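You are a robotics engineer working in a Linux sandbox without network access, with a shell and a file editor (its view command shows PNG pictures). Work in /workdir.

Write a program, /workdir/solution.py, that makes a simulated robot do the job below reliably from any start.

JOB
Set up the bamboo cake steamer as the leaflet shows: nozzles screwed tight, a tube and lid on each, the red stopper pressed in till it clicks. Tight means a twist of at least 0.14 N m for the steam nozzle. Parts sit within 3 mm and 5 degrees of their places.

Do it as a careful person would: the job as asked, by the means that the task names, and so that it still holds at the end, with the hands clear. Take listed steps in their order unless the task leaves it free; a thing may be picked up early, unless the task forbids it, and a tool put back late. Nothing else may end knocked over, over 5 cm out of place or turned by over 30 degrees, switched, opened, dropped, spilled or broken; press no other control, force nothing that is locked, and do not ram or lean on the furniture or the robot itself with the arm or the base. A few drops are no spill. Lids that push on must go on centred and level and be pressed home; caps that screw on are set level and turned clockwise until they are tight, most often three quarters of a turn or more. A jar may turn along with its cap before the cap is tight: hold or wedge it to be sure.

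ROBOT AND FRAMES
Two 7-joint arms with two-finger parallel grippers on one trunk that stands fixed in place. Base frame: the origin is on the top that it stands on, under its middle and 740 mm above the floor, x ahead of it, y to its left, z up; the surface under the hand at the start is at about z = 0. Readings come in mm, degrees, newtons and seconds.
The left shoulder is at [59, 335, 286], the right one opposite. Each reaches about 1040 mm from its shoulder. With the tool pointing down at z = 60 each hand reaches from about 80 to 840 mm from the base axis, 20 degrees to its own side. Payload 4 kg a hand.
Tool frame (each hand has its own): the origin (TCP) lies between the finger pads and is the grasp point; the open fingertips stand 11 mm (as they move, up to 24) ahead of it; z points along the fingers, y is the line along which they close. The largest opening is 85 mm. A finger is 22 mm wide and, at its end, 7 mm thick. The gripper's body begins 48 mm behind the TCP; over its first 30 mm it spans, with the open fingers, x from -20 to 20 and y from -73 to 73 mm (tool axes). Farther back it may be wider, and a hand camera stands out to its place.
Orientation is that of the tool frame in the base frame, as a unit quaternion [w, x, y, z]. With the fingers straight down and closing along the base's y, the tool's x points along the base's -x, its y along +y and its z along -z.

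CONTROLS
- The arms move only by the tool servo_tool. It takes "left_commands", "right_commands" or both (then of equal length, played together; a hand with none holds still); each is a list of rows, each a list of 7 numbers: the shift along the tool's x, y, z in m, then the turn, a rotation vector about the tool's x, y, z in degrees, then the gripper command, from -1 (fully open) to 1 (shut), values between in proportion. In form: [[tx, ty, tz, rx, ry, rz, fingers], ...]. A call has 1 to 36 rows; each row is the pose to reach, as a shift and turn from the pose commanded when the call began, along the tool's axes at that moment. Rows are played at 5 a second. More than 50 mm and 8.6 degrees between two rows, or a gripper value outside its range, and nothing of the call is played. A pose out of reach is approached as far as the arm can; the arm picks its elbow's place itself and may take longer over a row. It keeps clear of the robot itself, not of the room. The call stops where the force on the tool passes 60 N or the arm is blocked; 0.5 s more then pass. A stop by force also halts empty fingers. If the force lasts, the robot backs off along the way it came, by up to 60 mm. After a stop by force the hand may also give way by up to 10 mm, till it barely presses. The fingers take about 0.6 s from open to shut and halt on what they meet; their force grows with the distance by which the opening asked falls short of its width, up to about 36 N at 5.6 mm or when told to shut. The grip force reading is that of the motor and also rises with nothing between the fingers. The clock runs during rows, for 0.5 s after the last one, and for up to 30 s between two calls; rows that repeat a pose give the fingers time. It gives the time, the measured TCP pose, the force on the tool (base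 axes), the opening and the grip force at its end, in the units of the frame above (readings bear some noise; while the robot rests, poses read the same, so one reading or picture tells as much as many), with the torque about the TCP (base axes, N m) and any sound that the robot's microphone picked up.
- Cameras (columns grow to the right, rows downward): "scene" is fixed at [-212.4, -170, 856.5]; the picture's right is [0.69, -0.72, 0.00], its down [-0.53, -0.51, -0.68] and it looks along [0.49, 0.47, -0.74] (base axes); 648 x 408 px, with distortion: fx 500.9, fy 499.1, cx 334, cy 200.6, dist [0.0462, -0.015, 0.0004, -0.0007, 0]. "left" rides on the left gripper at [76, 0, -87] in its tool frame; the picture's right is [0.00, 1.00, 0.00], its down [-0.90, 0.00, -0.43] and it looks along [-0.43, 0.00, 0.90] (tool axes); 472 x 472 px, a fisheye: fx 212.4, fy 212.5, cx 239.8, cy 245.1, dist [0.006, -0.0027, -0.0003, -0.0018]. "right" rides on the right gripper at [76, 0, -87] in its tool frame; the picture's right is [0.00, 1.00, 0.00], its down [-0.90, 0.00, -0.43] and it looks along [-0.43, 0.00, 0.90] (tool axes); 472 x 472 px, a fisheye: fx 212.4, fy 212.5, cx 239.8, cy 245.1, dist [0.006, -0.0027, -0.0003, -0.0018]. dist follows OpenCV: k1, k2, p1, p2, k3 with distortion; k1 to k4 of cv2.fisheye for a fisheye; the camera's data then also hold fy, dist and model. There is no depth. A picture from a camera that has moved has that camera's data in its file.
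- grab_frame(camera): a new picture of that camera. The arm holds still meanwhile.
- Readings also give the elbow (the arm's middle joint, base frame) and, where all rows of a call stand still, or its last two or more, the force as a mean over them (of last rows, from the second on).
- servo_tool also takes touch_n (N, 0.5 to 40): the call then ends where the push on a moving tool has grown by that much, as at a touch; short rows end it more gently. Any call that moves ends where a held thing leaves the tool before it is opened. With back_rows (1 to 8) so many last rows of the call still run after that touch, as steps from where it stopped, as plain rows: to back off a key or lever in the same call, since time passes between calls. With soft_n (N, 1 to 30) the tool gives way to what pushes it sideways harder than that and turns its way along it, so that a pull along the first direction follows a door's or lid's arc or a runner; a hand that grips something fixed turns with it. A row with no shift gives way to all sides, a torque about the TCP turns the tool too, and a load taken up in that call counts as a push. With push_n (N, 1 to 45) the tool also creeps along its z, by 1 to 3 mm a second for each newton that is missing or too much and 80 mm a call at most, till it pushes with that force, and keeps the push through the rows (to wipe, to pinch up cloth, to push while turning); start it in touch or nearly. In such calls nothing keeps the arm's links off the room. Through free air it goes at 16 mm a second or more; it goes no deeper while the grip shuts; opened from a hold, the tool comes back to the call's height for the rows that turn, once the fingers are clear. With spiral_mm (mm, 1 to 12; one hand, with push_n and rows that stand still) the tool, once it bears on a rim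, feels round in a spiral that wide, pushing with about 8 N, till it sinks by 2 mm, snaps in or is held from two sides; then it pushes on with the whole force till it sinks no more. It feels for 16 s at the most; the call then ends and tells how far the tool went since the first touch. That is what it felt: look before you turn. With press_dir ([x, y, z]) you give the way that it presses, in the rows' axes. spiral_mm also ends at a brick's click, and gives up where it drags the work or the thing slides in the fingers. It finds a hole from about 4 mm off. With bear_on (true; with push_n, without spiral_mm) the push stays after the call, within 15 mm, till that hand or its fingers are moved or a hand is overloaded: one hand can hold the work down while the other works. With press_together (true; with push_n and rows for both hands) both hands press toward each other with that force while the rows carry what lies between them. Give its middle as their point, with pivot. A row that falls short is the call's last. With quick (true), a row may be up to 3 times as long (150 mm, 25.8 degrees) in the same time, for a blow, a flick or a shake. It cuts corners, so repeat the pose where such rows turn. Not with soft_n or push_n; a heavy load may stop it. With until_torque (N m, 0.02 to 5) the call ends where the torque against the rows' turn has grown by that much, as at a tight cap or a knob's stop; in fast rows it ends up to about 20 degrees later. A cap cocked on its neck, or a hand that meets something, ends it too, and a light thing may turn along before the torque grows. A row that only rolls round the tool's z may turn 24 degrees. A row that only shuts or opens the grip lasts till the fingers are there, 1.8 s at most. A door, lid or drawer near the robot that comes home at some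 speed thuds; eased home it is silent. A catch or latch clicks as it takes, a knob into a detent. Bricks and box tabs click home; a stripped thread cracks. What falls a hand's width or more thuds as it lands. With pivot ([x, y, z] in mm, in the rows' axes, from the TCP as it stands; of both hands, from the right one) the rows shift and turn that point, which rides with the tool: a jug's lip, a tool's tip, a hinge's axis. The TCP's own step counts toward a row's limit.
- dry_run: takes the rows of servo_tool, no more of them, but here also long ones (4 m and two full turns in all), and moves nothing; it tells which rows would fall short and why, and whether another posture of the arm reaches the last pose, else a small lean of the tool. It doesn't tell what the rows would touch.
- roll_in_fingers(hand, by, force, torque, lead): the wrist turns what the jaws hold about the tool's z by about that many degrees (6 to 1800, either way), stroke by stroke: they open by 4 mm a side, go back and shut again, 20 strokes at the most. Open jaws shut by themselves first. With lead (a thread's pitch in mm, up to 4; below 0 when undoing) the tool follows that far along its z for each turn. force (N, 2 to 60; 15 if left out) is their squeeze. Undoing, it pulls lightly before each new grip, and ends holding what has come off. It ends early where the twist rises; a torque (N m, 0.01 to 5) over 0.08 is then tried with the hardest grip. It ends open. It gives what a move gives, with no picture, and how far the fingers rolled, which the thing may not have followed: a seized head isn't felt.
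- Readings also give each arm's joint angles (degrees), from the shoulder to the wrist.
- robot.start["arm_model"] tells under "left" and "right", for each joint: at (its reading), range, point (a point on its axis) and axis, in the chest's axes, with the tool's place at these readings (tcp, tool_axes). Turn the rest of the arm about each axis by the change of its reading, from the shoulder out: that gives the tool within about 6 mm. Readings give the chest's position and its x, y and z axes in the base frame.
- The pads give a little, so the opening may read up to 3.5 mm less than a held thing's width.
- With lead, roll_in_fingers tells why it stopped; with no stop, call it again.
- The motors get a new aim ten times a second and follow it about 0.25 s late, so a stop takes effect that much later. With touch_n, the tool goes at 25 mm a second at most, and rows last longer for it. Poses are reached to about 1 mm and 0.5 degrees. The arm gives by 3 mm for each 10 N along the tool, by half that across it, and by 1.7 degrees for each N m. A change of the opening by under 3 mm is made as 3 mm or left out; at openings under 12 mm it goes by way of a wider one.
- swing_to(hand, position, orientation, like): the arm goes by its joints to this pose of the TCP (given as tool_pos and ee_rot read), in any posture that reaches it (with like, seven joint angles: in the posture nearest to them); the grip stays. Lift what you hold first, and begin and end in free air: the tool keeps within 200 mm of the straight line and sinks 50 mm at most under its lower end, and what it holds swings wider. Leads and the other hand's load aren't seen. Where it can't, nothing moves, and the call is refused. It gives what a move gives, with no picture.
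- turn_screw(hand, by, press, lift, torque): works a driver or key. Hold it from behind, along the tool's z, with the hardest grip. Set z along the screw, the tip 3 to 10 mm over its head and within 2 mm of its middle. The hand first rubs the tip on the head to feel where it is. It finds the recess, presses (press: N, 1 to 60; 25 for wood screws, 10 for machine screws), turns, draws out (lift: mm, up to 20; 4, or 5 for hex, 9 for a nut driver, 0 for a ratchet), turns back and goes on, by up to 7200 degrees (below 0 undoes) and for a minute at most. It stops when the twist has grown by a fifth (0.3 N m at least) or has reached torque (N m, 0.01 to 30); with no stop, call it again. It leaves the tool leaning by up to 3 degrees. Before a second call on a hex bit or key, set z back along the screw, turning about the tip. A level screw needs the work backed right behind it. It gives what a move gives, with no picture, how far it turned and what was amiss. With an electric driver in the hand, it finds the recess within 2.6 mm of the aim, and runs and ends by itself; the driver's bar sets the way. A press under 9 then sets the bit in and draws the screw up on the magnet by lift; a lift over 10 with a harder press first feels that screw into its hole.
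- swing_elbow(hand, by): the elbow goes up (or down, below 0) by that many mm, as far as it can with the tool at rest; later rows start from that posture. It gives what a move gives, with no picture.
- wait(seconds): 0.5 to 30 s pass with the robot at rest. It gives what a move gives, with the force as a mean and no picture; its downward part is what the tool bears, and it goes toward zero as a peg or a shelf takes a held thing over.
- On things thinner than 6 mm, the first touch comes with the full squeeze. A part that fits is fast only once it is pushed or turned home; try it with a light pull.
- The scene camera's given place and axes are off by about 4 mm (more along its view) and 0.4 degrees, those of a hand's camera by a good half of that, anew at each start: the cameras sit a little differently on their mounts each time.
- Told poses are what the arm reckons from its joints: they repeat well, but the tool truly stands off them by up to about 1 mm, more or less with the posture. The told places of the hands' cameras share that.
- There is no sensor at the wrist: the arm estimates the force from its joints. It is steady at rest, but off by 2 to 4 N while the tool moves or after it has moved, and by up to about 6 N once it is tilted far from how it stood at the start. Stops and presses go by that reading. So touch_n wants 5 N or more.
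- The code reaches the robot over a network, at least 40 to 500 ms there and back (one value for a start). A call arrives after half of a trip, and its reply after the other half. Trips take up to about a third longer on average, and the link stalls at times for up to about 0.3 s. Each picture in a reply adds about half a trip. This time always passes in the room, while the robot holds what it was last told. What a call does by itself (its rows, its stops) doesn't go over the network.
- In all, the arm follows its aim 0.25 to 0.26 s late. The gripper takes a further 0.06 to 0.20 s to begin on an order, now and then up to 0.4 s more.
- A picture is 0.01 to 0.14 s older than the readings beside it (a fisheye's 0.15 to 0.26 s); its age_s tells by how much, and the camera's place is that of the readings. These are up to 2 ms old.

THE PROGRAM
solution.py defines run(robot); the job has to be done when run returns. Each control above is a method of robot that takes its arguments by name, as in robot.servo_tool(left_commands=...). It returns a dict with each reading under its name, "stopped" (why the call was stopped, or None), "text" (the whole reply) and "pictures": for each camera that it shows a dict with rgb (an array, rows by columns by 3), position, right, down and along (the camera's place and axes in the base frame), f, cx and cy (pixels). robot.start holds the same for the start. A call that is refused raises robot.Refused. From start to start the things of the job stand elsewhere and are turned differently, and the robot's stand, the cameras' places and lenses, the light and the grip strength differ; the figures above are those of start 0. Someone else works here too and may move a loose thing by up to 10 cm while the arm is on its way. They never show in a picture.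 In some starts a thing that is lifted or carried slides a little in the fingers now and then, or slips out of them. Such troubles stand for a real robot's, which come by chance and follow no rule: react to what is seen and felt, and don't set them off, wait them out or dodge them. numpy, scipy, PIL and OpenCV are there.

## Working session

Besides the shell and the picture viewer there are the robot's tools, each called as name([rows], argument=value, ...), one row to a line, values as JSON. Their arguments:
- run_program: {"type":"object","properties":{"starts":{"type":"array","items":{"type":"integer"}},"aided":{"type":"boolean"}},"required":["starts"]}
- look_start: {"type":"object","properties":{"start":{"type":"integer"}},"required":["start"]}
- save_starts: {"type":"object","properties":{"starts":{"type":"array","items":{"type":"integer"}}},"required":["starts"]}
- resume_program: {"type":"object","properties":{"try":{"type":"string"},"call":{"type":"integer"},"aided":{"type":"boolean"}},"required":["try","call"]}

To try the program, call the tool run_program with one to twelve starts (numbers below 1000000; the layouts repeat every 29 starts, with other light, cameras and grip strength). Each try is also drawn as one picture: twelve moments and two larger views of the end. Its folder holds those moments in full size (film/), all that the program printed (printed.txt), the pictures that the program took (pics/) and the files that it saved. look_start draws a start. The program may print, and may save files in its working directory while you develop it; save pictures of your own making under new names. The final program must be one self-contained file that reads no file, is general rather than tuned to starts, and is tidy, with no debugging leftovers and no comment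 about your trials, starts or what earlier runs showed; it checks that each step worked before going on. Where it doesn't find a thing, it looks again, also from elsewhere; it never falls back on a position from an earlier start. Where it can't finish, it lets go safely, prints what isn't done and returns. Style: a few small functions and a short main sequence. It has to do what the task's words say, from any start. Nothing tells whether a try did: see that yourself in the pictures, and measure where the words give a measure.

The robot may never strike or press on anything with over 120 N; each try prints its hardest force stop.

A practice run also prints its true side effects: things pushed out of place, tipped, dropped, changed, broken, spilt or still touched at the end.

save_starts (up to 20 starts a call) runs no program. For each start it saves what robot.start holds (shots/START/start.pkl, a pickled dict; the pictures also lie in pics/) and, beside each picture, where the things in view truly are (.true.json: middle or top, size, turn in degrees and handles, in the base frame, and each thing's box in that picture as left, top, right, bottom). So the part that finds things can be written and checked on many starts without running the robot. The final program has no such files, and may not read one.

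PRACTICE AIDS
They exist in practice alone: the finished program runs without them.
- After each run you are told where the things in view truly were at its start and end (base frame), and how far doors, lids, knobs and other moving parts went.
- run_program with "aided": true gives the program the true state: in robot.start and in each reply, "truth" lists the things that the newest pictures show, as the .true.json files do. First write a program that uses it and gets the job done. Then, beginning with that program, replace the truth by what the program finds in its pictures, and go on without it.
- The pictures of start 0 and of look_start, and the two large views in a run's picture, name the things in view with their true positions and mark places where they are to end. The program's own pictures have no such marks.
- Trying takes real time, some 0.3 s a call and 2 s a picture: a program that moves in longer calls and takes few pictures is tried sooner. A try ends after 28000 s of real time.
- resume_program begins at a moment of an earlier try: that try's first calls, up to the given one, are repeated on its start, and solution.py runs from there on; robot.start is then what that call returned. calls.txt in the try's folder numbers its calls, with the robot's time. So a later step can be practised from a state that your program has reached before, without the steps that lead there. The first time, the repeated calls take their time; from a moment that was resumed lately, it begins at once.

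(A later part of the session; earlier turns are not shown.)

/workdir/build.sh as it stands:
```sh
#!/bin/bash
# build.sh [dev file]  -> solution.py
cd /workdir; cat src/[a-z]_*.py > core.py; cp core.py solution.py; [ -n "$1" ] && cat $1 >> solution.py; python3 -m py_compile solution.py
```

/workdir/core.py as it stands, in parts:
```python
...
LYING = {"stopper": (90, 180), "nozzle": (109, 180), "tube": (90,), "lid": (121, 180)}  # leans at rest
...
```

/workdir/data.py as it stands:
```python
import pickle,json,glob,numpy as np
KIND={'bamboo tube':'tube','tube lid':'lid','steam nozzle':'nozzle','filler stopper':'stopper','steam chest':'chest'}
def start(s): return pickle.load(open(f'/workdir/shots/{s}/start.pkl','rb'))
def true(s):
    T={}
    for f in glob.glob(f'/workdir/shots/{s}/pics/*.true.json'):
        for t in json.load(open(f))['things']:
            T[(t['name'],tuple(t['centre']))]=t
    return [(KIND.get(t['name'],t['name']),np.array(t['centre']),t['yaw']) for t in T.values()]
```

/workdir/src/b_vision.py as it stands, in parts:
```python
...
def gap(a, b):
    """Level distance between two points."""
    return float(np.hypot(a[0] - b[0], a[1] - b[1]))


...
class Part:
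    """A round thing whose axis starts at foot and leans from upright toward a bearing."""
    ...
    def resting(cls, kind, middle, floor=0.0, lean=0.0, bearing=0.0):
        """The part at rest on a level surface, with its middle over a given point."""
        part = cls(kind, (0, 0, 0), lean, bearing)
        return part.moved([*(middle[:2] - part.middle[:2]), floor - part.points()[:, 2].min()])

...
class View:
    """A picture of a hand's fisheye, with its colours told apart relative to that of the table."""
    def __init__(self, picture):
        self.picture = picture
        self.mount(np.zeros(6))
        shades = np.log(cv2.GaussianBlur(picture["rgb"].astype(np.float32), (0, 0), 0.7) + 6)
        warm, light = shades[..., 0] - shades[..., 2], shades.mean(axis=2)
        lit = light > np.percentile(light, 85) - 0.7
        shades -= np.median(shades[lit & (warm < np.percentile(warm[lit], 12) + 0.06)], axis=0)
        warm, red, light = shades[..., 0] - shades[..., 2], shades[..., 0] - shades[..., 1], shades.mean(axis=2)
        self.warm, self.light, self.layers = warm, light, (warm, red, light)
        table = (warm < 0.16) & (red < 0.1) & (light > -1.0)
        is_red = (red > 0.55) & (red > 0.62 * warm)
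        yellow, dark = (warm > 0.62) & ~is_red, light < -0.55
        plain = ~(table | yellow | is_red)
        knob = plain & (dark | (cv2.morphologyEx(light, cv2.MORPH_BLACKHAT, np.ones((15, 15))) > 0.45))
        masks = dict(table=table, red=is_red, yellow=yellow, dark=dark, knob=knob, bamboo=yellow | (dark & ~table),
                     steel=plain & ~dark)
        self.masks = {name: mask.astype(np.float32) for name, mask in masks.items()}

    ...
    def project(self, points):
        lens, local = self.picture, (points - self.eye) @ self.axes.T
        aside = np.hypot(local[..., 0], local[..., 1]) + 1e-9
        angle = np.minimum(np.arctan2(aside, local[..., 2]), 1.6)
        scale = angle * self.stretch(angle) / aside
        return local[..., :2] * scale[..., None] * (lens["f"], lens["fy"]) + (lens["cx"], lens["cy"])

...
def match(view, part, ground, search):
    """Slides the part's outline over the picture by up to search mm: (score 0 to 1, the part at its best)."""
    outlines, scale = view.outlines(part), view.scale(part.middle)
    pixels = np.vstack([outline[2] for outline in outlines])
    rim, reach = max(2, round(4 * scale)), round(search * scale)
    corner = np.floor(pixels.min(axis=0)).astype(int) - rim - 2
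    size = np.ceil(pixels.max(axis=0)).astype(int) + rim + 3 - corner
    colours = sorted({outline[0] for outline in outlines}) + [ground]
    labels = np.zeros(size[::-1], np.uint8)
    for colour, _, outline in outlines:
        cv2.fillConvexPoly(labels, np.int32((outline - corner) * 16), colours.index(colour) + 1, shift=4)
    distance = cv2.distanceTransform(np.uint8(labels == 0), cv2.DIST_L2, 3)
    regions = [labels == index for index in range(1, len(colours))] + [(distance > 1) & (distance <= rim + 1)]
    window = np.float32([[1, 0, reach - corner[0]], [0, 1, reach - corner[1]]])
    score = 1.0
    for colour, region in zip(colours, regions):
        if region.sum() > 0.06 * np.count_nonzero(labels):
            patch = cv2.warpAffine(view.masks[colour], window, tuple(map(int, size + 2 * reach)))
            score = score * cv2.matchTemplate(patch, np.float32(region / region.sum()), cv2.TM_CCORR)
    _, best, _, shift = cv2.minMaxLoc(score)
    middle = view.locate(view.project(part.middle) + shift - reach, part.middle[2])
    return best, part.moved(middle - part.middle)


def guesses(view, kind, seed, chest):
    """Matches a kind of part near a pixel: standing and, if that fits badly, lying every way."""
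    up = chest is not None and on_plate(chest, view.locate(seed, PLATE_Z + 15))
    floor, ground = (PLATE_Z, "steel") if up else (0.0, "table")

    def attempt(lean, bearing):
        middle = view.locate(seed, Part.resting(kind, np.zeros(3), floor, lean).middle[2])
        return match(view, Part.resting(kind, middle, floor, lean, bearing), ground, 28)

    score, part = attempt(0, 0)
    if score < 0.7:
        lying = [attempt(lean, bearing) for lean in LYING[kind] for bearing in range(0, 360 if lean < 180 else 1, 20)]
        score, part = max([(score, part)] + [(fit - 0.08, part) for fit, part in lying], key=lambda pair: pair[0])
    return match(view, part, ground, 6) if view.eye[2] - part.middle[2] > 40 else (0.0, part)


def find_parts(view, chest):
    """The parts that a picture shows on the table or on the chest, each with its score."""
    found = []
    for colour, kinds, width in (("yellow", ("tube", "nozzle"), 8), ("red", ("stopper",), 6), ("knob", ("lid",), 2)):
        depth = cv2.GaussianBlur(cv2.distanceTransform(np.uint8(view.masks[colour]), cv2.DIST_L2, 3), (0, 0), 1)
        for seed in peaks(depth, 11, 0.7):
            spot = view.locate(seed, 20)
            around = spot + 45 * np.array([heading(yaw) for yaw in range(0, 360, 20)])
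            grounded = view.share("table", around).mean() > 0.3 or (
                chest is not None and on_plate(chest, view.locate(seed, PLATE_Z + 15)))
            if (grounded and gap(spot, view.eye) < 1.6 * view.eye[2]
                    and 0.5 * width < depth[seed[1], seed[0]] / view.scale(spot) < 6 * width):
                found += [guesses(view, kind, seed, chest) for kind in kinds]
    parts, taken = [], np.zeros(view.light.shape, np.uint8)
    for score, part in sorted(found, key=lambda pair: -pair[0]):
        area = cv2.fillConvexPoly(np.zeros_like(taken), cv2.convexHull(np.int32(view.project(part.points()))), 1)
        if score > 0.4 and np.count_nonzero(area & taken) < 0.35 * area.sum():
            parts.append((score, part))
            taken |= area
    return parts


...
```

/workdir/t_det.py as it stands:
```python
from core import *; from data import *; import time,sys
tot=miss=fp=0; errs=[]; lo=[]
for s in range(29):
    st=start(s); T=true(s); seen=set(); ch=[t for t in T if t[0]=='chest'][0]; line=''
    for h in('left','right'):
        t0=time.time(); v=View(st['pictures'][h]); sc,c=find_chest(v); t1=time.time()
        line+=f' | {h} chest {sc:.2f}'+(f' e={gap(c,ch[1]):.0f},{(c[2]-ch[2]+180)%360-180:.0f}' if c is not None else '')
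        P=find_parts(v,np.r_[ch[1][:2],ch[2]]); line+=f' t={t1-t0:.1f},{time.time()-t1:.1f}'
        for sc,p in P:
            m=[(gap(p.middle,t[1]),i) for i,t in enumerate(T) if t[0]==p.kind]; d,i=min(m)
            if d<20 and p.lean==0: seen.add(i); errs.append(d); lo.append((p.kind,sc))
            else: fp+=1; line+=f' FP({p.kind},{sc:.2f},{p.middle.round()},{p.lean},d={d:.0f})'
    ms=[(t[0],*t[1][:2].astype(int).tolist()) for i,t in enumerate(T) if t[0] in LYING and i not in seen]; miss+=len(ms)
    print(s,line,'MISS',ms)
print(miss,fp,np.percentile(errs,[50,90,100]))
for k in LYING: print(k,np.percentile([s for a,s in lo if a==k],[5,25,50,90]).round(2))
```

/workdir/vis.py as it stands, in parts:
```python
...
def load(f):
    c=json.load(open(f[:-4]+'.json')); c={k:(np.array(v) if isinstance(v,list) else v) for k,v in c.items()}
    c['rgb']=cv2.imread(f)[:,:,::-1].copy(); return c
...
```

View /workdir/pics/t1a.png

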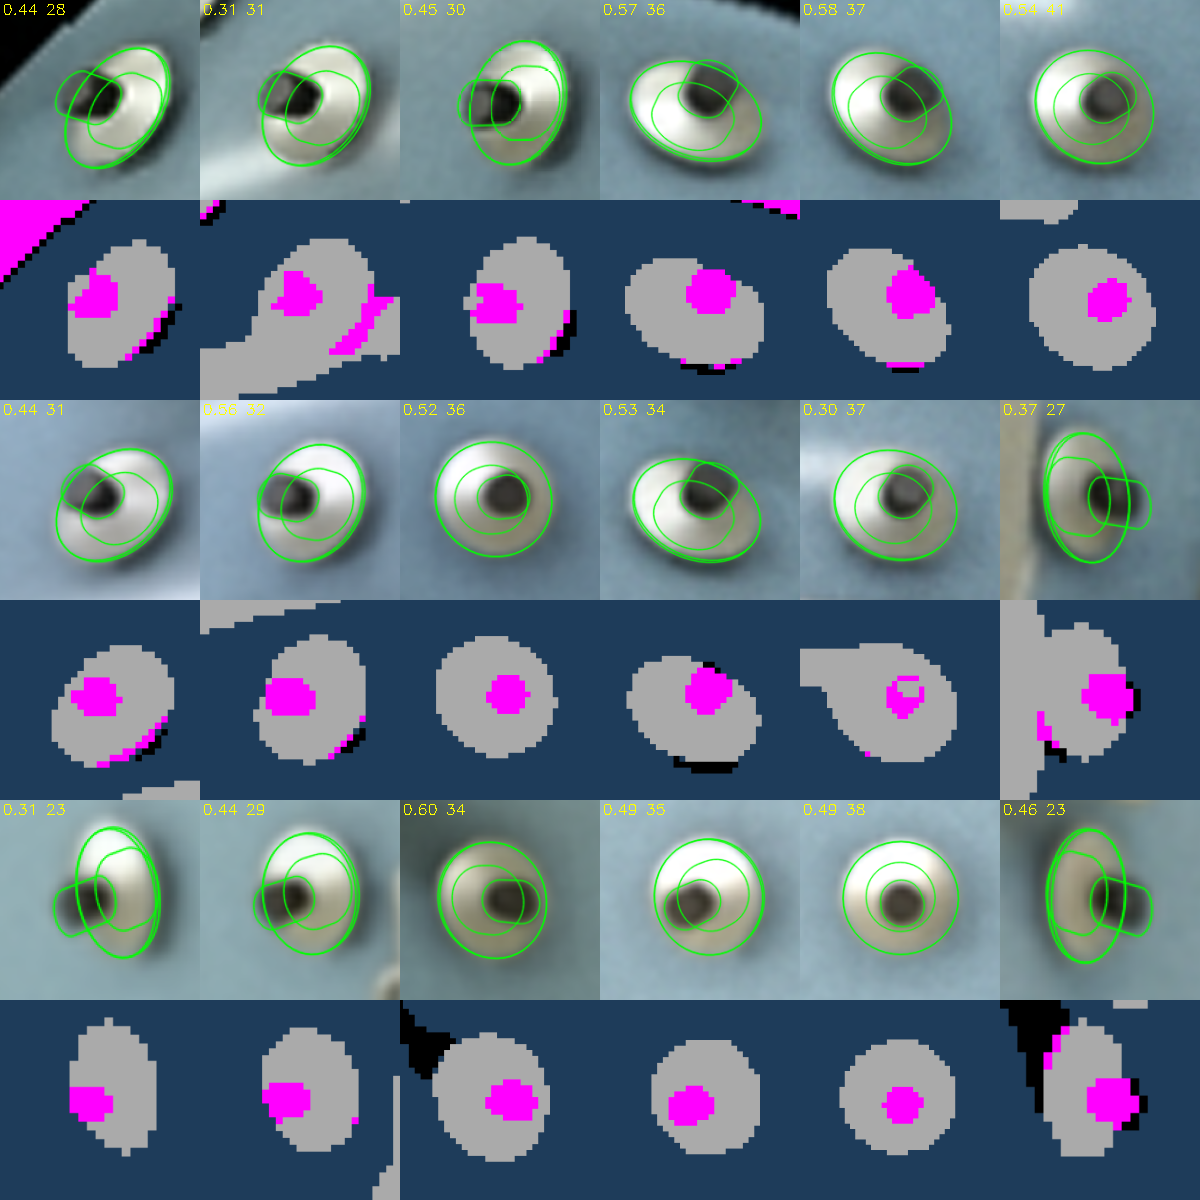

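View /workdir/pics/t1.png

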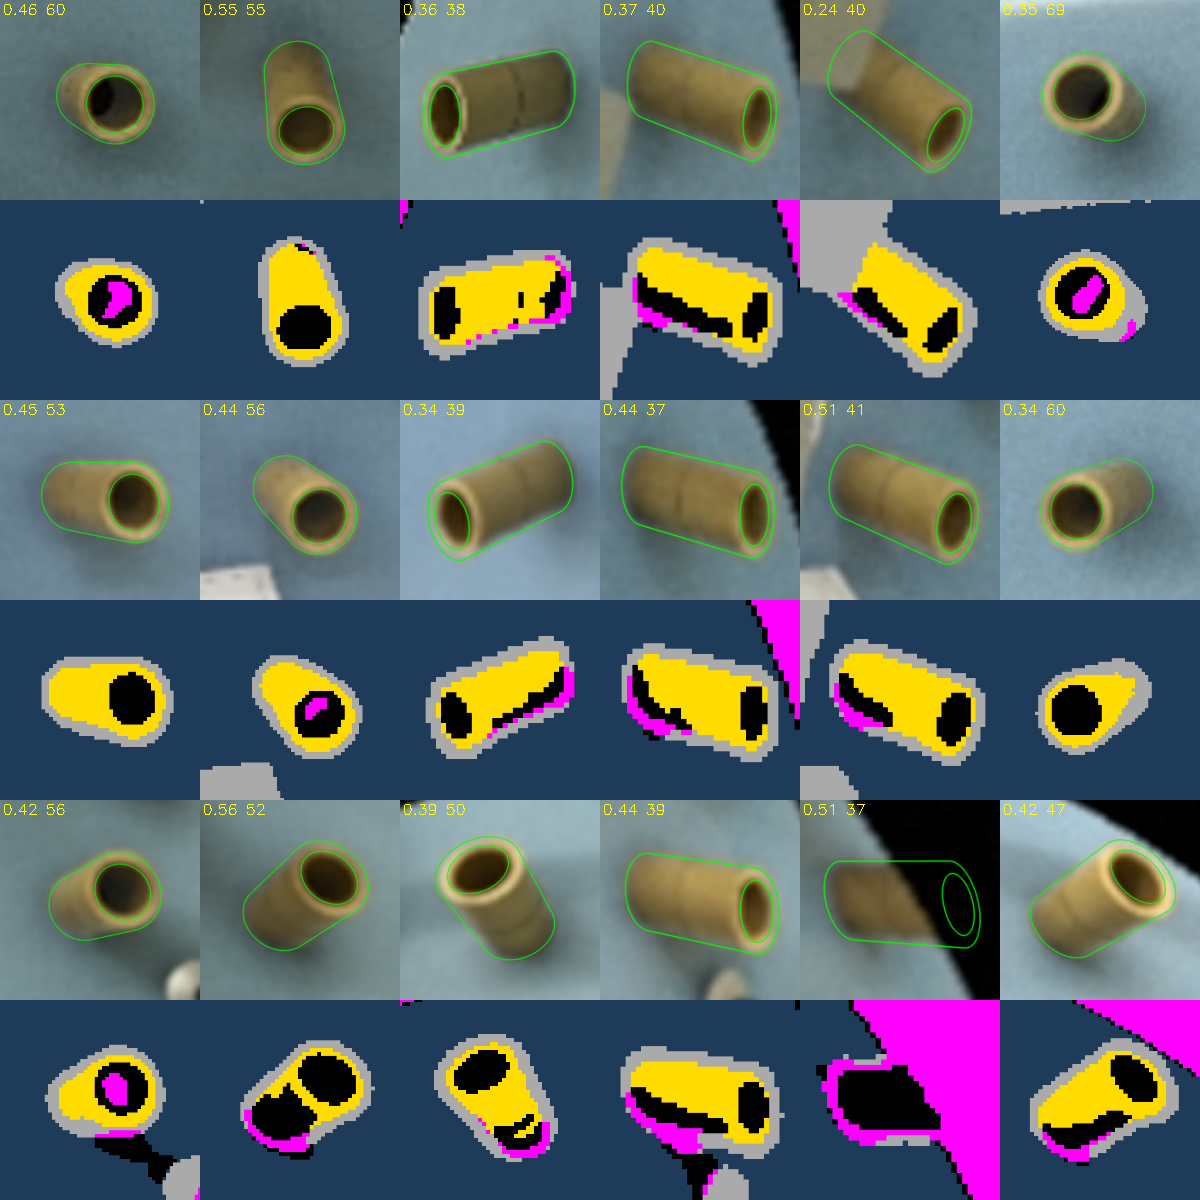

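```bash
cd /workdir; python3 - <<'EOF'
import re
s=open('src/b_vision.py').read()
s=s.replace('''        knob = plain & (dark | (cv2.morphologyEx(light, cv2.MORPH_BLACKHAT, np.ones((15, 15))) > 0.45))
        masks = dict(table=table, red=is_red, yellow=yellow, dark=dark, knob=knob, bamboo=yellow | (dark & ~table),
                     steel=plain & ~dark)
''','''        sunk = cv2.morphologyEx(light, cv2.MORPH_BLACKHAT, np.ones((25, 25)))
        masks = dict(table=table, red=is_red, yellow=yellow, dark=dark | (sunk > 0.5), steel=plain & ~dark,
                     knob=~(yellow | is_red) & (dark | (sunk > 0.4)), bamboo=(warm > 0.35) & ~is_red)
''')
s=s.replace('''    rim, reach = max(2, round(4 * scale)), round(search * scale)
    corner = np.floor(pixels.min(axis=0)).astype(int) - rim - 2
    size = np.ceil(pixels.max(axis=0)).astype(int) + rim + 3 - corner
''','''    rim, reach = 2 + max(2, round(4 * scale)), round(search * scale)
    corner = np.floor(pixels.min(axis=0)).astype(int) - rim - 1
    size = np.ceil(pixels.max(axis=0)).astype(int) + rim + 2 - corner
''')
s=s.replace('''    regions = [labels == index for index in range(1, len(colours))] + [(distance > 1) & (distance <= rim + 1)]
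''','''    regions = [np.maximum(cv2.GaussianBlur(np.float32(labels == index), (0, 0), 1.2) - 0.6, 0)
               for index in range(1, len(colours))] + [np.float32((distance > 2) & (distance <= rim))]
''')
s=s.replace('''        if region.sum() > 0.06 * np.count_nonzero(labels):''','''        if np.count_nonzero(region) > 0.03 * np.count_nonzero(labels):''')
s=s.replace('np.float32(region / region.sum())','region / region.sum()')
open('src/b_vision.py','w').write(s)
EOF
./build.sh; cat > t2.py <<'EOF'
from core import *; from data import *
S={k:[] for k in LYING}; 
for s in range(29):
    st=start(s); T=true(s)
    for h in('left','right'):
        v=View(st['pictures'][h])
        for k,c,y in T:
            if k in LYING:
                p=Part.resting(k,c); px=v.project(p.middle)
                if 10<px.min() and px.max()<462 and gap(c,v.eye)<1.3*v.eye[2]:
                    sc,q=match(v,p,'table',12)
                    ly=[(match(v,Part.resting(k,c,0,l,b),'table',28)[0],l) for l in LYING[k] for b in range(0,360 if l<180 else 1,20)]
                    S[k].append((sc,max(x for x,l in ly if l<180),max([x for x,l in ly if l==180]+[0]),gap(q.middle,c),s,h=='left'))
for k in S:
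    a=np.array(S[k]); print(k,len(a)); 
    print(' up',np.percentile(a[:,0],[5,10,25,50,90]).round(2),'lying-up',np.percentile((a[:,1]-a[:,0])[a[:,0]>.5],[10,50,75,90,100]).round(2),'flip-up',np.percentile((a[:,2]-a[:,0])[a[:,0]>.5],[10,50,75,90,100]).round(2),'err',np.percentile(a[:,3],[50,90]).round(1))
EOF
python3 t2.py
```

```text
stopper 58
 up [0.53 0.64 0.92 0.96 0.98] lying-up [-0.29 -0.09 -0.    0.01  0.07] flip-up [-0.91 -0.84 -0.48 -0.3  -0.04] err [3.4 6.7]
nozzle 153
 up [0.   0.24 0.71 0.92 0.97] lying-up [-0.05 -0.02  0.01  0.04  0.09] flip-up [-0.07 -0.04 -0.03 -0.02  0.06] err [ 4.1 12.5]
tube 143
 up [0.25 0.48 0.73 0.88 0.95] lying-up [-0.26 -0.08  0.    0.07  0.12] flip-up [-0.95 -0.89 -0.78 -0.69 -0.53] err [ 4.4 10.2]
lid 154
 up [0.44 0.55 0.71 0.87 0.95] lying-up [-0.25 -0.08  0.01  0.09  0.18] flip-up [-0.16 -0.03  0.04  0.11  0.21] err [3.2 6.7]
```

```bash
cd /workdir; python3 - <<'EOF'
s=open('src/b_vision.py').read()
s=s.replace("(fit - 0.08, part) for fit, part in lying","(fit - 0.22, part) for fit, part in lying")
s=s.replace("for lean in LYING[kind] for bearing in range(0, 360 if lean < 180 else 1, 20)]","for lean in LYING[kind][:1] for bearing in range(0, 360, 20)]")
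s=s.replace('''        depth = cv2.GaussianBlur(cv2.distanceTransform(np.uint8(view.masks[colour]), cv2.DIST_L2, 3), (0, 0), 1)
''','''        depth = cv2.GaussianBlur(cv2.distanceTransform(np.uint8(view.masks[colour]), cv2.DIST_L2, 3), (0, 0), 1)
''')
open('src/b_vision.py','w').write(s)
s=open('t_det.py').read()
s=s.replace("line+=f' | {h} chest {sc:.2f}'+(f' e={gap(c,ch[1]):.0f},{(c[2]-ch[2]+180)%360-180:.0f}' if c is not None else '')","line+=f' |{h[0]}'")
s=s.replace("; line+=f' t={t1-t0:.1f},{time.time()-t1:.1f}'","")
s=s.replace("            else: fp+=1;","            elif p.middle[2]<70: fp+=1;")
open('t_det.py','w').write(s)
EOF
./build.sh;  time timeout 550 python3 t_det.py
```

```text
0  |l FP(lid,0.45,[ 89. 330.  16.],121.0,d=129) FP(tube,0.45,[204. 506.  21.],90.0,d=121) FP(lid,0.40,[685. 591.  16.],121.0,d=650) |r FP(lid,0.45,[ 99. 356.  16.],121.0,d=151) MISS []
1  |l FP(lid,0.54,[ 637. -444.   16.],121.0,d=417) FP(lid,0.42,[215. -70.  16.],121.0,d=132) |r FP(lid,0.54,[ 685. -514.   16.],121.0,d=495) FP(lid,0.53,[ 390. -123.   16.],121.0,d=153) FP(lid,0.43,[480. -33.  16.],121.0,d=280) MISS []
2  |l FP(lid,0.62,[ 687. -351.   16.],121.0,d=287) FP(lid,0.53,[104. 351.  16.],121.0,d=443) FP(lid,0.50,[582. 428.  16.],121.0,d=440) |r FP(lid,0.63,[ 142. -308.   16.],121.0,d=286) FP(lid,0.53,[506. 142.  16.],121.0,d=154) FP(lid,0.44,[453. 128.  17.],0.0,d=113) MISS []
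3  |l FP(lid,0.52,[670. 407.  16.],121.0,d=609) FP(lid,0.43,[ 247. -264.   16.],121.0,d=253) |r FP(lid,0.46,[  89. -335.   16.],121.0,d=290) FP(lid,0.45,[663. 433.  16.],121.0,d=622) FP(lid,0.41,[ 371. -124.   17.],0.0,d=195) MISS []
4  |l FP(lid,0.62,[ 688. -444.   16.],121.0,d=611) FP(lid,0.57,[100. 349.  16.],121.0,d=211) FP(lid,0.51,[177. 125.  16.],121.0,d=149) FP(lid,0.48,[ 290. -151.   16.],121.0,d=123) FP(lid,0.41,[390. 219.  17.],0.0,d=122) |r FP(lid,0.54,[ 680. -471.   16.],121.0,d=622) FP(lid,0.47,[  78. -305.   16.],121.0,d=293) FP(lid,0.46,[473. 303.  16.],121.0,d=166) FP(tube,0.43,[ 292. -223.   21.],90.0,d=134) MISS []
5  |l FP(lid,0.53,[605. 486.  16.],121.0,d=382) FP(lid,0.44,[ 81. 354.  16.],121.0,d=135) FP(lid,0.41,[696. 585.  16.],121.0,d=513) |r FP(nozzle,0.59,[230. 628.  14.],0.0,d=258) MISS []
6  |l FP(lid,0.65,[ 680. -444.   16.],121.0,d=542) FP(lid,0.54,[ 146. -263.   16.],121.0,d=74) FP(tube,0.46,[225. 103.  21.],90.0,d=160) FP(lid,0.45,[ 98. 360.  16.],121.0,d=440) |r FP(nozzle,0.51,[205. 403.  14.],0.0,d=77) FP(lid,0.45,[  93. -329.   16.],121.0,d=91) FP(lid,0.44,[404. -79.  17.],0.0,d=201) FP(lid,0.41,[ 40. -20.  16.],121.0,d=105) MISS []
7  |l FP(lid,0.59,[691. 331.  16.],121.0,d=348) FP(lid,0.57,[101. 353.  16.],121.0,d=249) FP(lid,0.55,[361. 137.  16.],121.0,d=226) |r FP(lid,0.57,[ 690. -486.   16.],121.0,d=632) FP(lid,0.52,[ 723. -589.   16.],121.0,d=727) FP(lid,0.43,[699. 492.  16.],121.0,d=336) MISS []
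8  |l FP(lid,0.63,[ 629. -446.   16.],121.0,d=436) FP(lid,0.51,[407. 225.  16.],121.0,d=298) FP(lid,0.46,[198. 156.  16.],121.0,d=225) FP(lid,0.42,[128. 366.  16.],121.0,d=24) |r FP(lid,0.54,[ 633. -444.   16.],121.0,d=437) FP(lid,0.41,[  89. -339.   16.],121.0,d=252) MISS []
9  |l FP(lid,0.55,[160. 102.  16.],121.0,d=27) FP(lid,0.49,[105. 356.  16.],121.0,d=258) FP(lid,0.42,[320.  67.  17.],0.0,d=141) |r FP(lid,0.54,[ 246. -203.   16.],121.0,d=234) FP(lid,0.52,[ 246. -231.   16.],121.0,d=215) FP(lid,0.52,[ 676. -538.   16.],121.0,d=312) FP(lid,0.50,[ 717. -632.   16.],121.0,d=403) MISS []
10  |l FP(lid,0.65,[134. 112.  16.],121.0,d=73) FP(lid,0.62,[ 688. -546.   16.],121.0,d=646) FP(lid,0.58,[ 137. -276.   16.],121.0,d=158) FP(lid,0.54,[100. 366.  16.],121.0,d=300) FP(tube,0.47,[226.  -6.  21.],90.0,d=237) FP(lid,0.43,[ 465. -280.   16.],121.0,d=300) FP(lid,0.42,[375.  94.  17.],0.0,d=174) |r FP(lid,0.66,[ 271. -186.   16.],121.0,d=110) FP(lid,0.55,[ 678. -541.   16.],121.0,d=635) FP(nozzle,0.55,[280. 229.  14.],0.0,d=165) FP(lid,0.50,[ 705. -640.   16.],121.0,d=728) MISS []
11  |l FP(nozzle,0.54,[ 214. -219.   14.],0.0,d=112) FP(lid,0.46,[691. 300.  16.],121.0,d=338) FP(lid,0.44,[386. 118.  17.],0.0,d=221) |r FP(lid,0.45,[  84. -313.   16.],121.0,d=161) FP(lid,0.42,[ 414. -231.   17.],0.0,d=263) FP(lid,0.42,[ 34. -24.  16.],121.0,d=424) MISS []
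12  |l FP(lid,0.61,[ 691. -334.   16.],121.0,d=345) FP(lid,0.59,[102. 352.  16.],121.0,d=218) FP(lid,0.42,[425. 347.  17.],0.0,d=192) |r FP(nozzle,0.60,[125. 437.  14.],0.0,d=167) FP(lid,0.59,[ 144. -307.   16.],121.0,d=210) FP(lid,0.58,[493.  24.  16.],121.0,d=185) FP(lid,0.48,[ 98. 343.  16.],121.0,d=226) MISS []
13  |l FP(lid,0.61,[105. 376.  16.],121.0,d=205) FP(lid,0.58,[201. -13.  16.],121.0,d=92) FP(lid,0.56,[429.  73.  16.],121.0,d=239) FP(lid,0.56,[203. -67.  16.],121.0,d=124) FP(lid,0.44,[680. 294.  16.],121.0,d=426) |r FP(lid,0.56,[ 689. -546.   16.],121.0,d=487) FP(lid,0.49,[ 713. -653.   16.],121.0,d=563) FP(lid,0.45,[ 243. -296.   16.],121.0,d=29) MISS []
14  |l FP(lid,0.60,[ 693. -337.   16.],121.0,d=573) FP(lid,0.57,[ 94. 351.  16.],121.0,d=210) FP(lid,0.46,[539. -79.  16.],121.0,d=362) |r FP(lid,0.51,[ 222. -503.   16.],121.0,d=362) FP(lid,0.46,[ 720. -430.   16.],121.0,d=639) FP(lid,0.44,[  92. -335.   16.],121.0,d=192) MISS []
15  |l FP(lid,0.52,[704. 284.  16.],121.0,d=348) FP(nozzle,0.45,[185.  66.  14.],0.0,d=95) |r FP(nozzle,0.57,[178.  78.  14.],0.0,d=108) FP(lid,0.55,[ 453. -192.   16.],121.0,d=204) FP(lid,0.54,[ 685. -572.   16.],121.0,d=458) FP(lid,0.52,[  98. -316.   16.],121.0,d=182) FP(lid,0.41,[ 392. -217.   17.],0.0,d=143) MISS [('tube', 180, 65), ('nozzle', 109, 186)]
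16  |l FP(lid,0.61,[ 685. -552.   16.],121.0,d=572) FP(lid,0.47,[ 290. -100.   16.],121.0,d=101) FP(lid,0.44,[ 311. -168.   16.],121.0,d=72) |r FP(tube,0.65,[259. 332.  40.],0.0,d=20) FP(nozzle,0.61,[126. 240.  14.],0.0,d=164) FP(lid,0.51,[671. 292.  16.],121.0,d=645) FP(lid,0.48,[  85. -321.   16.],121.0,d=163) FP(lid,0.45,[ 397. -138.   17.],0.0,d=163) FP(tube,0.44,[ 231. -366.   21.],90.0,d=136) MISS [('tube', 127, 244), ('tube', 260, 352)]
17  |l FP(lid,0.63,[ 690. -443.   16.],121.0,d=454) FP(lid,0.57,[ 214. -127.   16.],121.0,d=133) FP(lid,0.56,[ 688. -542.   16.],121.0,d=493) |r FP(lid,0.59,[376. -87.  17.],0.0,d=194) FP(lid,0.55,[476. -31.  16.],121.0,d=261) FP(lid,0.50,[ 684. -472.   16.],121.0,d=458) FP(lid,0.45,[ 101. -310.   16.],121.0,d=156) FP(lid,0.42,[421. -92.  16.],121.0,d=234) MISS []
18  |l FP(lid,0.59,[699. 329.  16.],121.0,d=590) FP(lid,0.55,[ 697. -587.   16.],121.0,d=438) FP(lid,0.44,[207. -81.  16.],121.0,d=213) |r FP(lid,0.51,[ 349. -127.   17.],0.0,d=105) FP(lid,0.47,[  84. -319.   16.],121.0,d=246) MISS []
19  |l FP(nozzle,0.61,[ 344. -272.   14.],0.0,d=304) FP(lid,0.48,[529. 379.  16.],121.0,d=455) FP(lid,0.41,[668. 501.  16.],121.0,d=640) |r FP(lid,0.58,[505.  24.  16.],121.0,d=164) FP(lid,0.56,[ 143. -309.   16.],121.0,d=306) FP(lid,0.45,[400.  -8.  17.],0.0,d=91) FP(lid,0.41,[115. 347.  16.],121.0,d=296) MISS []
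20  |l FP(lid,0.45,[713. 380.  16.],121.0,d=497) FP(lid,0.44,[ 94. 352.  16.],121.0,d=320) FP(lid,0.41,[684. 381.  16.],121.0,d=473) FP(lid,0.41,[408. 276.  17.],0.0,d=202) |r FP(lid,0.46,[442. -40.  16.],121.0,d=194) FP(tube,0.46,[231. -12.  21.],90.0,d=246) FP(lid,0.42,[ 96. 340.  16.],121.0,d=310) MISS []
21  |l FP(lid,0.81,[ 250. -301.   16.],121.0,d=7) FP(lid,0.60,[ 687. -551.   16.],121.0,d=376) FP(nozzle,0.54,[ 201. -194.   14.],0.0,d=236) FP(lid,0.50,[ 427. -240.   16.],121.0,d=143) FP(lid,0.45,[ 310. -282.   16.],121.0,d=69) |r FP(lid,0.52,[  99. -319.   16.],121.0,d=147) FP(lid,0.43,[ 403. -202.   16.],121.0,d=169) MISS [('nozzle', 105, 21), ('nozzle', 107, 191)]
22  |l FP(lid,0.48,[226. -76.  16.],121.0,d=153) |r FP(tube,0.52,[456. 264.  21.],90.0,d=102) FP(lid,0.46,[  68. -303.   16.],121.0,d=177) MISS [('tube', 125, 410)]
23  |l FP(lid,0.55,[ 284. -151.   16.],121.0,d=162) FP(lid,0.51,[210. -42.  16.],121.0,d=75) FP(lid,0.49,[ 342. -489.   16.],121.0,d=86) FP(lid,0.44,[ 222. -423.   16.],121.0,d=154) FP(lid,0.43,[706.  94.  16.],121.0,d=449) FP(lid,0.43,[ 381. -102.   17.],0.0,d=161) |r FP(lid,0.56,[ 496. -385.   16.],121.0,d=195) FP(nozzle,0.56,[194. -83.  14.],0.0,d=96) FP(lid,0.55,[ 103. -327.   16.],121.0,d=73) FP(tube,0.43,[ 294. -548.   21.],90.0,d=145) MISS []
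24  |l FP(lid,0.54,[683. 437.  16.],121.0,d=203) FP(lid,0.53,[235. 121.  16.],121.0,d=240) FP(lid,0.51,[240. -66.  16.],121.0,d=68) FP(lid,0.48,[105. 355.  16.],121.0,d=382) FP(lid,0.42,[241. 227.  16.],121.0,d=294) FP(lid,0.41,[683. 257.  16.],121.0,d=237) FP(lid,0.41,[454. 324.  17.],0.0,d=73) |r FP(lid,0.61,[ 680. -396.   16.],121.0,d=483) FP(lid,0.51,[ 701. -493.   16.],121.0,d=561) FP(nozzle,0.50,[180. 404.  14.],0.0,d=206) FP(tube,0.45,[293. -44.  21.],90.0,d=199) MISS []
25  |l FP(lid,0.77,[539. 466.  16.],121.0,d=6) FP(nozzle,0.58,[285.  19.  14.],0.0,d=132) FP(lid,0.51,[308. 965.  16.],121.0,d=545) FP(lid,0.51,[ 366. 1032.   16.],121.0,d=587) FP(lid,0.50,[187. 675.  16.],121.0,d=389) |r FP(lid,0.57,[42. 31. 16.],121.0,d=165) FP(lid,0.55,[222. 404.  17.],0.0,d=189) FP(lid,0.48,[182. 424.  16.],121.0,d=233) MISS []
26  |l FP(lid,0.70,[709. 593.  16.],121.0,d=436) FP(lid,0.47,[410. 304.  17.],0.0,d=298) FP(lid,0.42,[778. 708.  16.],121.0,d=523) |r FP(lid,0.57,[ 668. -343.   16.],121.0,d=605) FP(lid,0.47,[687. 467.  16.],121.0,d=426) FP(lid,0.45,[163.  -6.  16.],121.0,d=59) MISS []
27  |l FP(lid,0.83,[ 242. -203.   16.],121.0,d=2) FP(lid,0.62,[ 690. -495.   16.],121.0,d=405) FP(lid,0.62,[ 314. -315.   16.],121.0,d=80) |r FP(lid,0.51,[ 680. -520.   16.],121.0,d=403) FP(lid,0.50,[ 172. -660.   16.],121.0,d=294) FP(lid,0.47,[ 102. -314.   16.],121.0,d=178) FP(lid,0.42,[ 372. -136.   17.],0.0,d=148) MISS [('tube', 236, 334)]
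28  |l FP(lid,0.54,[227.   1.  16.],121.0,d=177) FP(lid,0.50,[467.  85.  16.],121.0,d=224) FP(lid,0.47,[ 236. -124.   16.],121.0,d=117) |r FP(nozzle,0.63,[144. 159.  14.],0.0,d=155) FP(lid,0.44,[  84. -308.   16.],121.0,d=137) MISS []
8 198 [ 3.63149161  7.26354311 14.52287821]
stopper [0.61 0.93 0.95 0.98]
nozzle [0.56 0.87 0.93 0.97]
tube [0.65 0.77 0.88 0.95]
lid [0.55 0.75 0.88 0.95]
real	1m8.083s
user	1m7.512s
sys	0m0.087s
```

```bash
cd /workdir; python3 - <<'EOF'
import json,glob,numpy as np,cv2
from data import *
print(open(glob.glob('shots/0/pics/*scene.true.json')[0]).read()[:1500])
tiles=[]
for s in range(29):
    T={}
    for f in glob.glob(f'shots/{s}/pics/*.true.json'):
        for t in json.load(open(f))['things']: T[(t['name'],tuple(t['centre']))]=t
    im=np.full((200,330,3),255,np.uint8)
    px=lambda p:(int((1000-p[1])/5.5),int((950-p[0])/5.2))
    for b in((60,330),(60,-330),(0,0)): cv2.circle(im,px(b),8,(0,0,0),1)
    for t in T.values():
        c=np.array(t['centre']);sz=t['size'];y=np.radians(t['yaw']);R=np.array([[np.cos(y),-np.sin(y)],[np.sin(y),np.cos(y)]])
        col={'bamboo tube':(0,120,0),'tube lid':(120,120,120),'steam nozzle':(0,180,220),'filler stopper':(0,0,255),'steam chest':(255,0,0)}.get(t['name'],(200,0,200))
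        P=[px(c[:2]+R@(np.array(sz[:2])/2*k)) for k in((1,1),(1,-1),(-1,-1),(-1,1))]
        cv2.polylines(im,[np.int32(P)],True,col,1,cv2.LINE_AA)
    cv2.putText(im,str(s),(2,14),0,.5,(0,0,0),1); cv2.rectangle(im,(0,0),(329,199),(0,0,0)); tiles.append(im)
tiles.append(tiles[0]*0)
cv2.imwrite('pics/lay.png',np.vstack([np.hstack(tiles[i:i+5]) for i in range(0,30,5)]))
EOF
```

```text
{"time_s": 0.0, "things": [{"name": "steam chest", "centre": [375.0, 278.0, 48.0], "size": [389.0, 146.0, 95.0], "yaw": -96.0, "tilt": 0, "foot_top_z": [0.0, 95.0], "box": [299, 141, 454, 274]}, {"name": "bamboo tube", "centre": [310.0, 564.0, 40.0], "size": [42.0, 42.0, 80.0], "yaw": -14.0, "tilt": 0, "foot_top_z": [0.0, 80.0], "box": [253, 141, 273, 177]}, {"name": "tube lid", "centre": [58.0, 142.0, 17.0], "size": [45.0, 45.0, 34.0], "yaw": 155.0, "tilt": 0, "foot_top_z": [0.0, 34.0], "box": [313, 337, 327, 354]}, {"name": "bamboo tube", "centre": [490.0, 523.0, 40.0], "size": [42.0, 42.0, 80.0], "yaw": -115.0, "tilt": 0, "foot_top_z": [0.0, 80.0], "box": [319, 114, 336, 149]}, {"name": "tube lid", "centre": [129.0, 208.0, 17.0], "size": [45.0, 45.0, 34.0], "yaw": 79.0, "tilt": 0, "foot_top_z": [0.0, 34.0], "box": [305, 292, 327, 312]}, {"name": "bamboo tube", "centre": [250.0, -38.0, 40.0], "size": [42.0, 42.0, 80.0], "yaw": 17.0, "tilt": 0, "foot_top_z": [0.0, 80.0], "box": [446, 310, 479, 354]}, {"name": "tube lid", "centre": [212.0, 146.0, 17.0], "size": [45.0, 45.0, 34.0], "yaw": 20.0, "tilt": 0, "foot_top_z": [0.0, 34.0], "box": [357, 284, 380, 304]}, {"name": "steam nozzle", "centre": [215.0, 427.0, 14.0], "size": [43.0, 41.0, 27.0], "yaw": -8.0, "tilt": 0, "foot_top_z": [0.0, 27.0], "box": [264, 210, 283, 229]}, {"name": "steam nozzle", "centre": [339.0, -49.0, 14.0], "size": [43.0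, 41.0, 27.0], "yaw": -117.0, "tilt": 0, "foot_top_z": [0.0, 27.0], "box": [477, 302,
```

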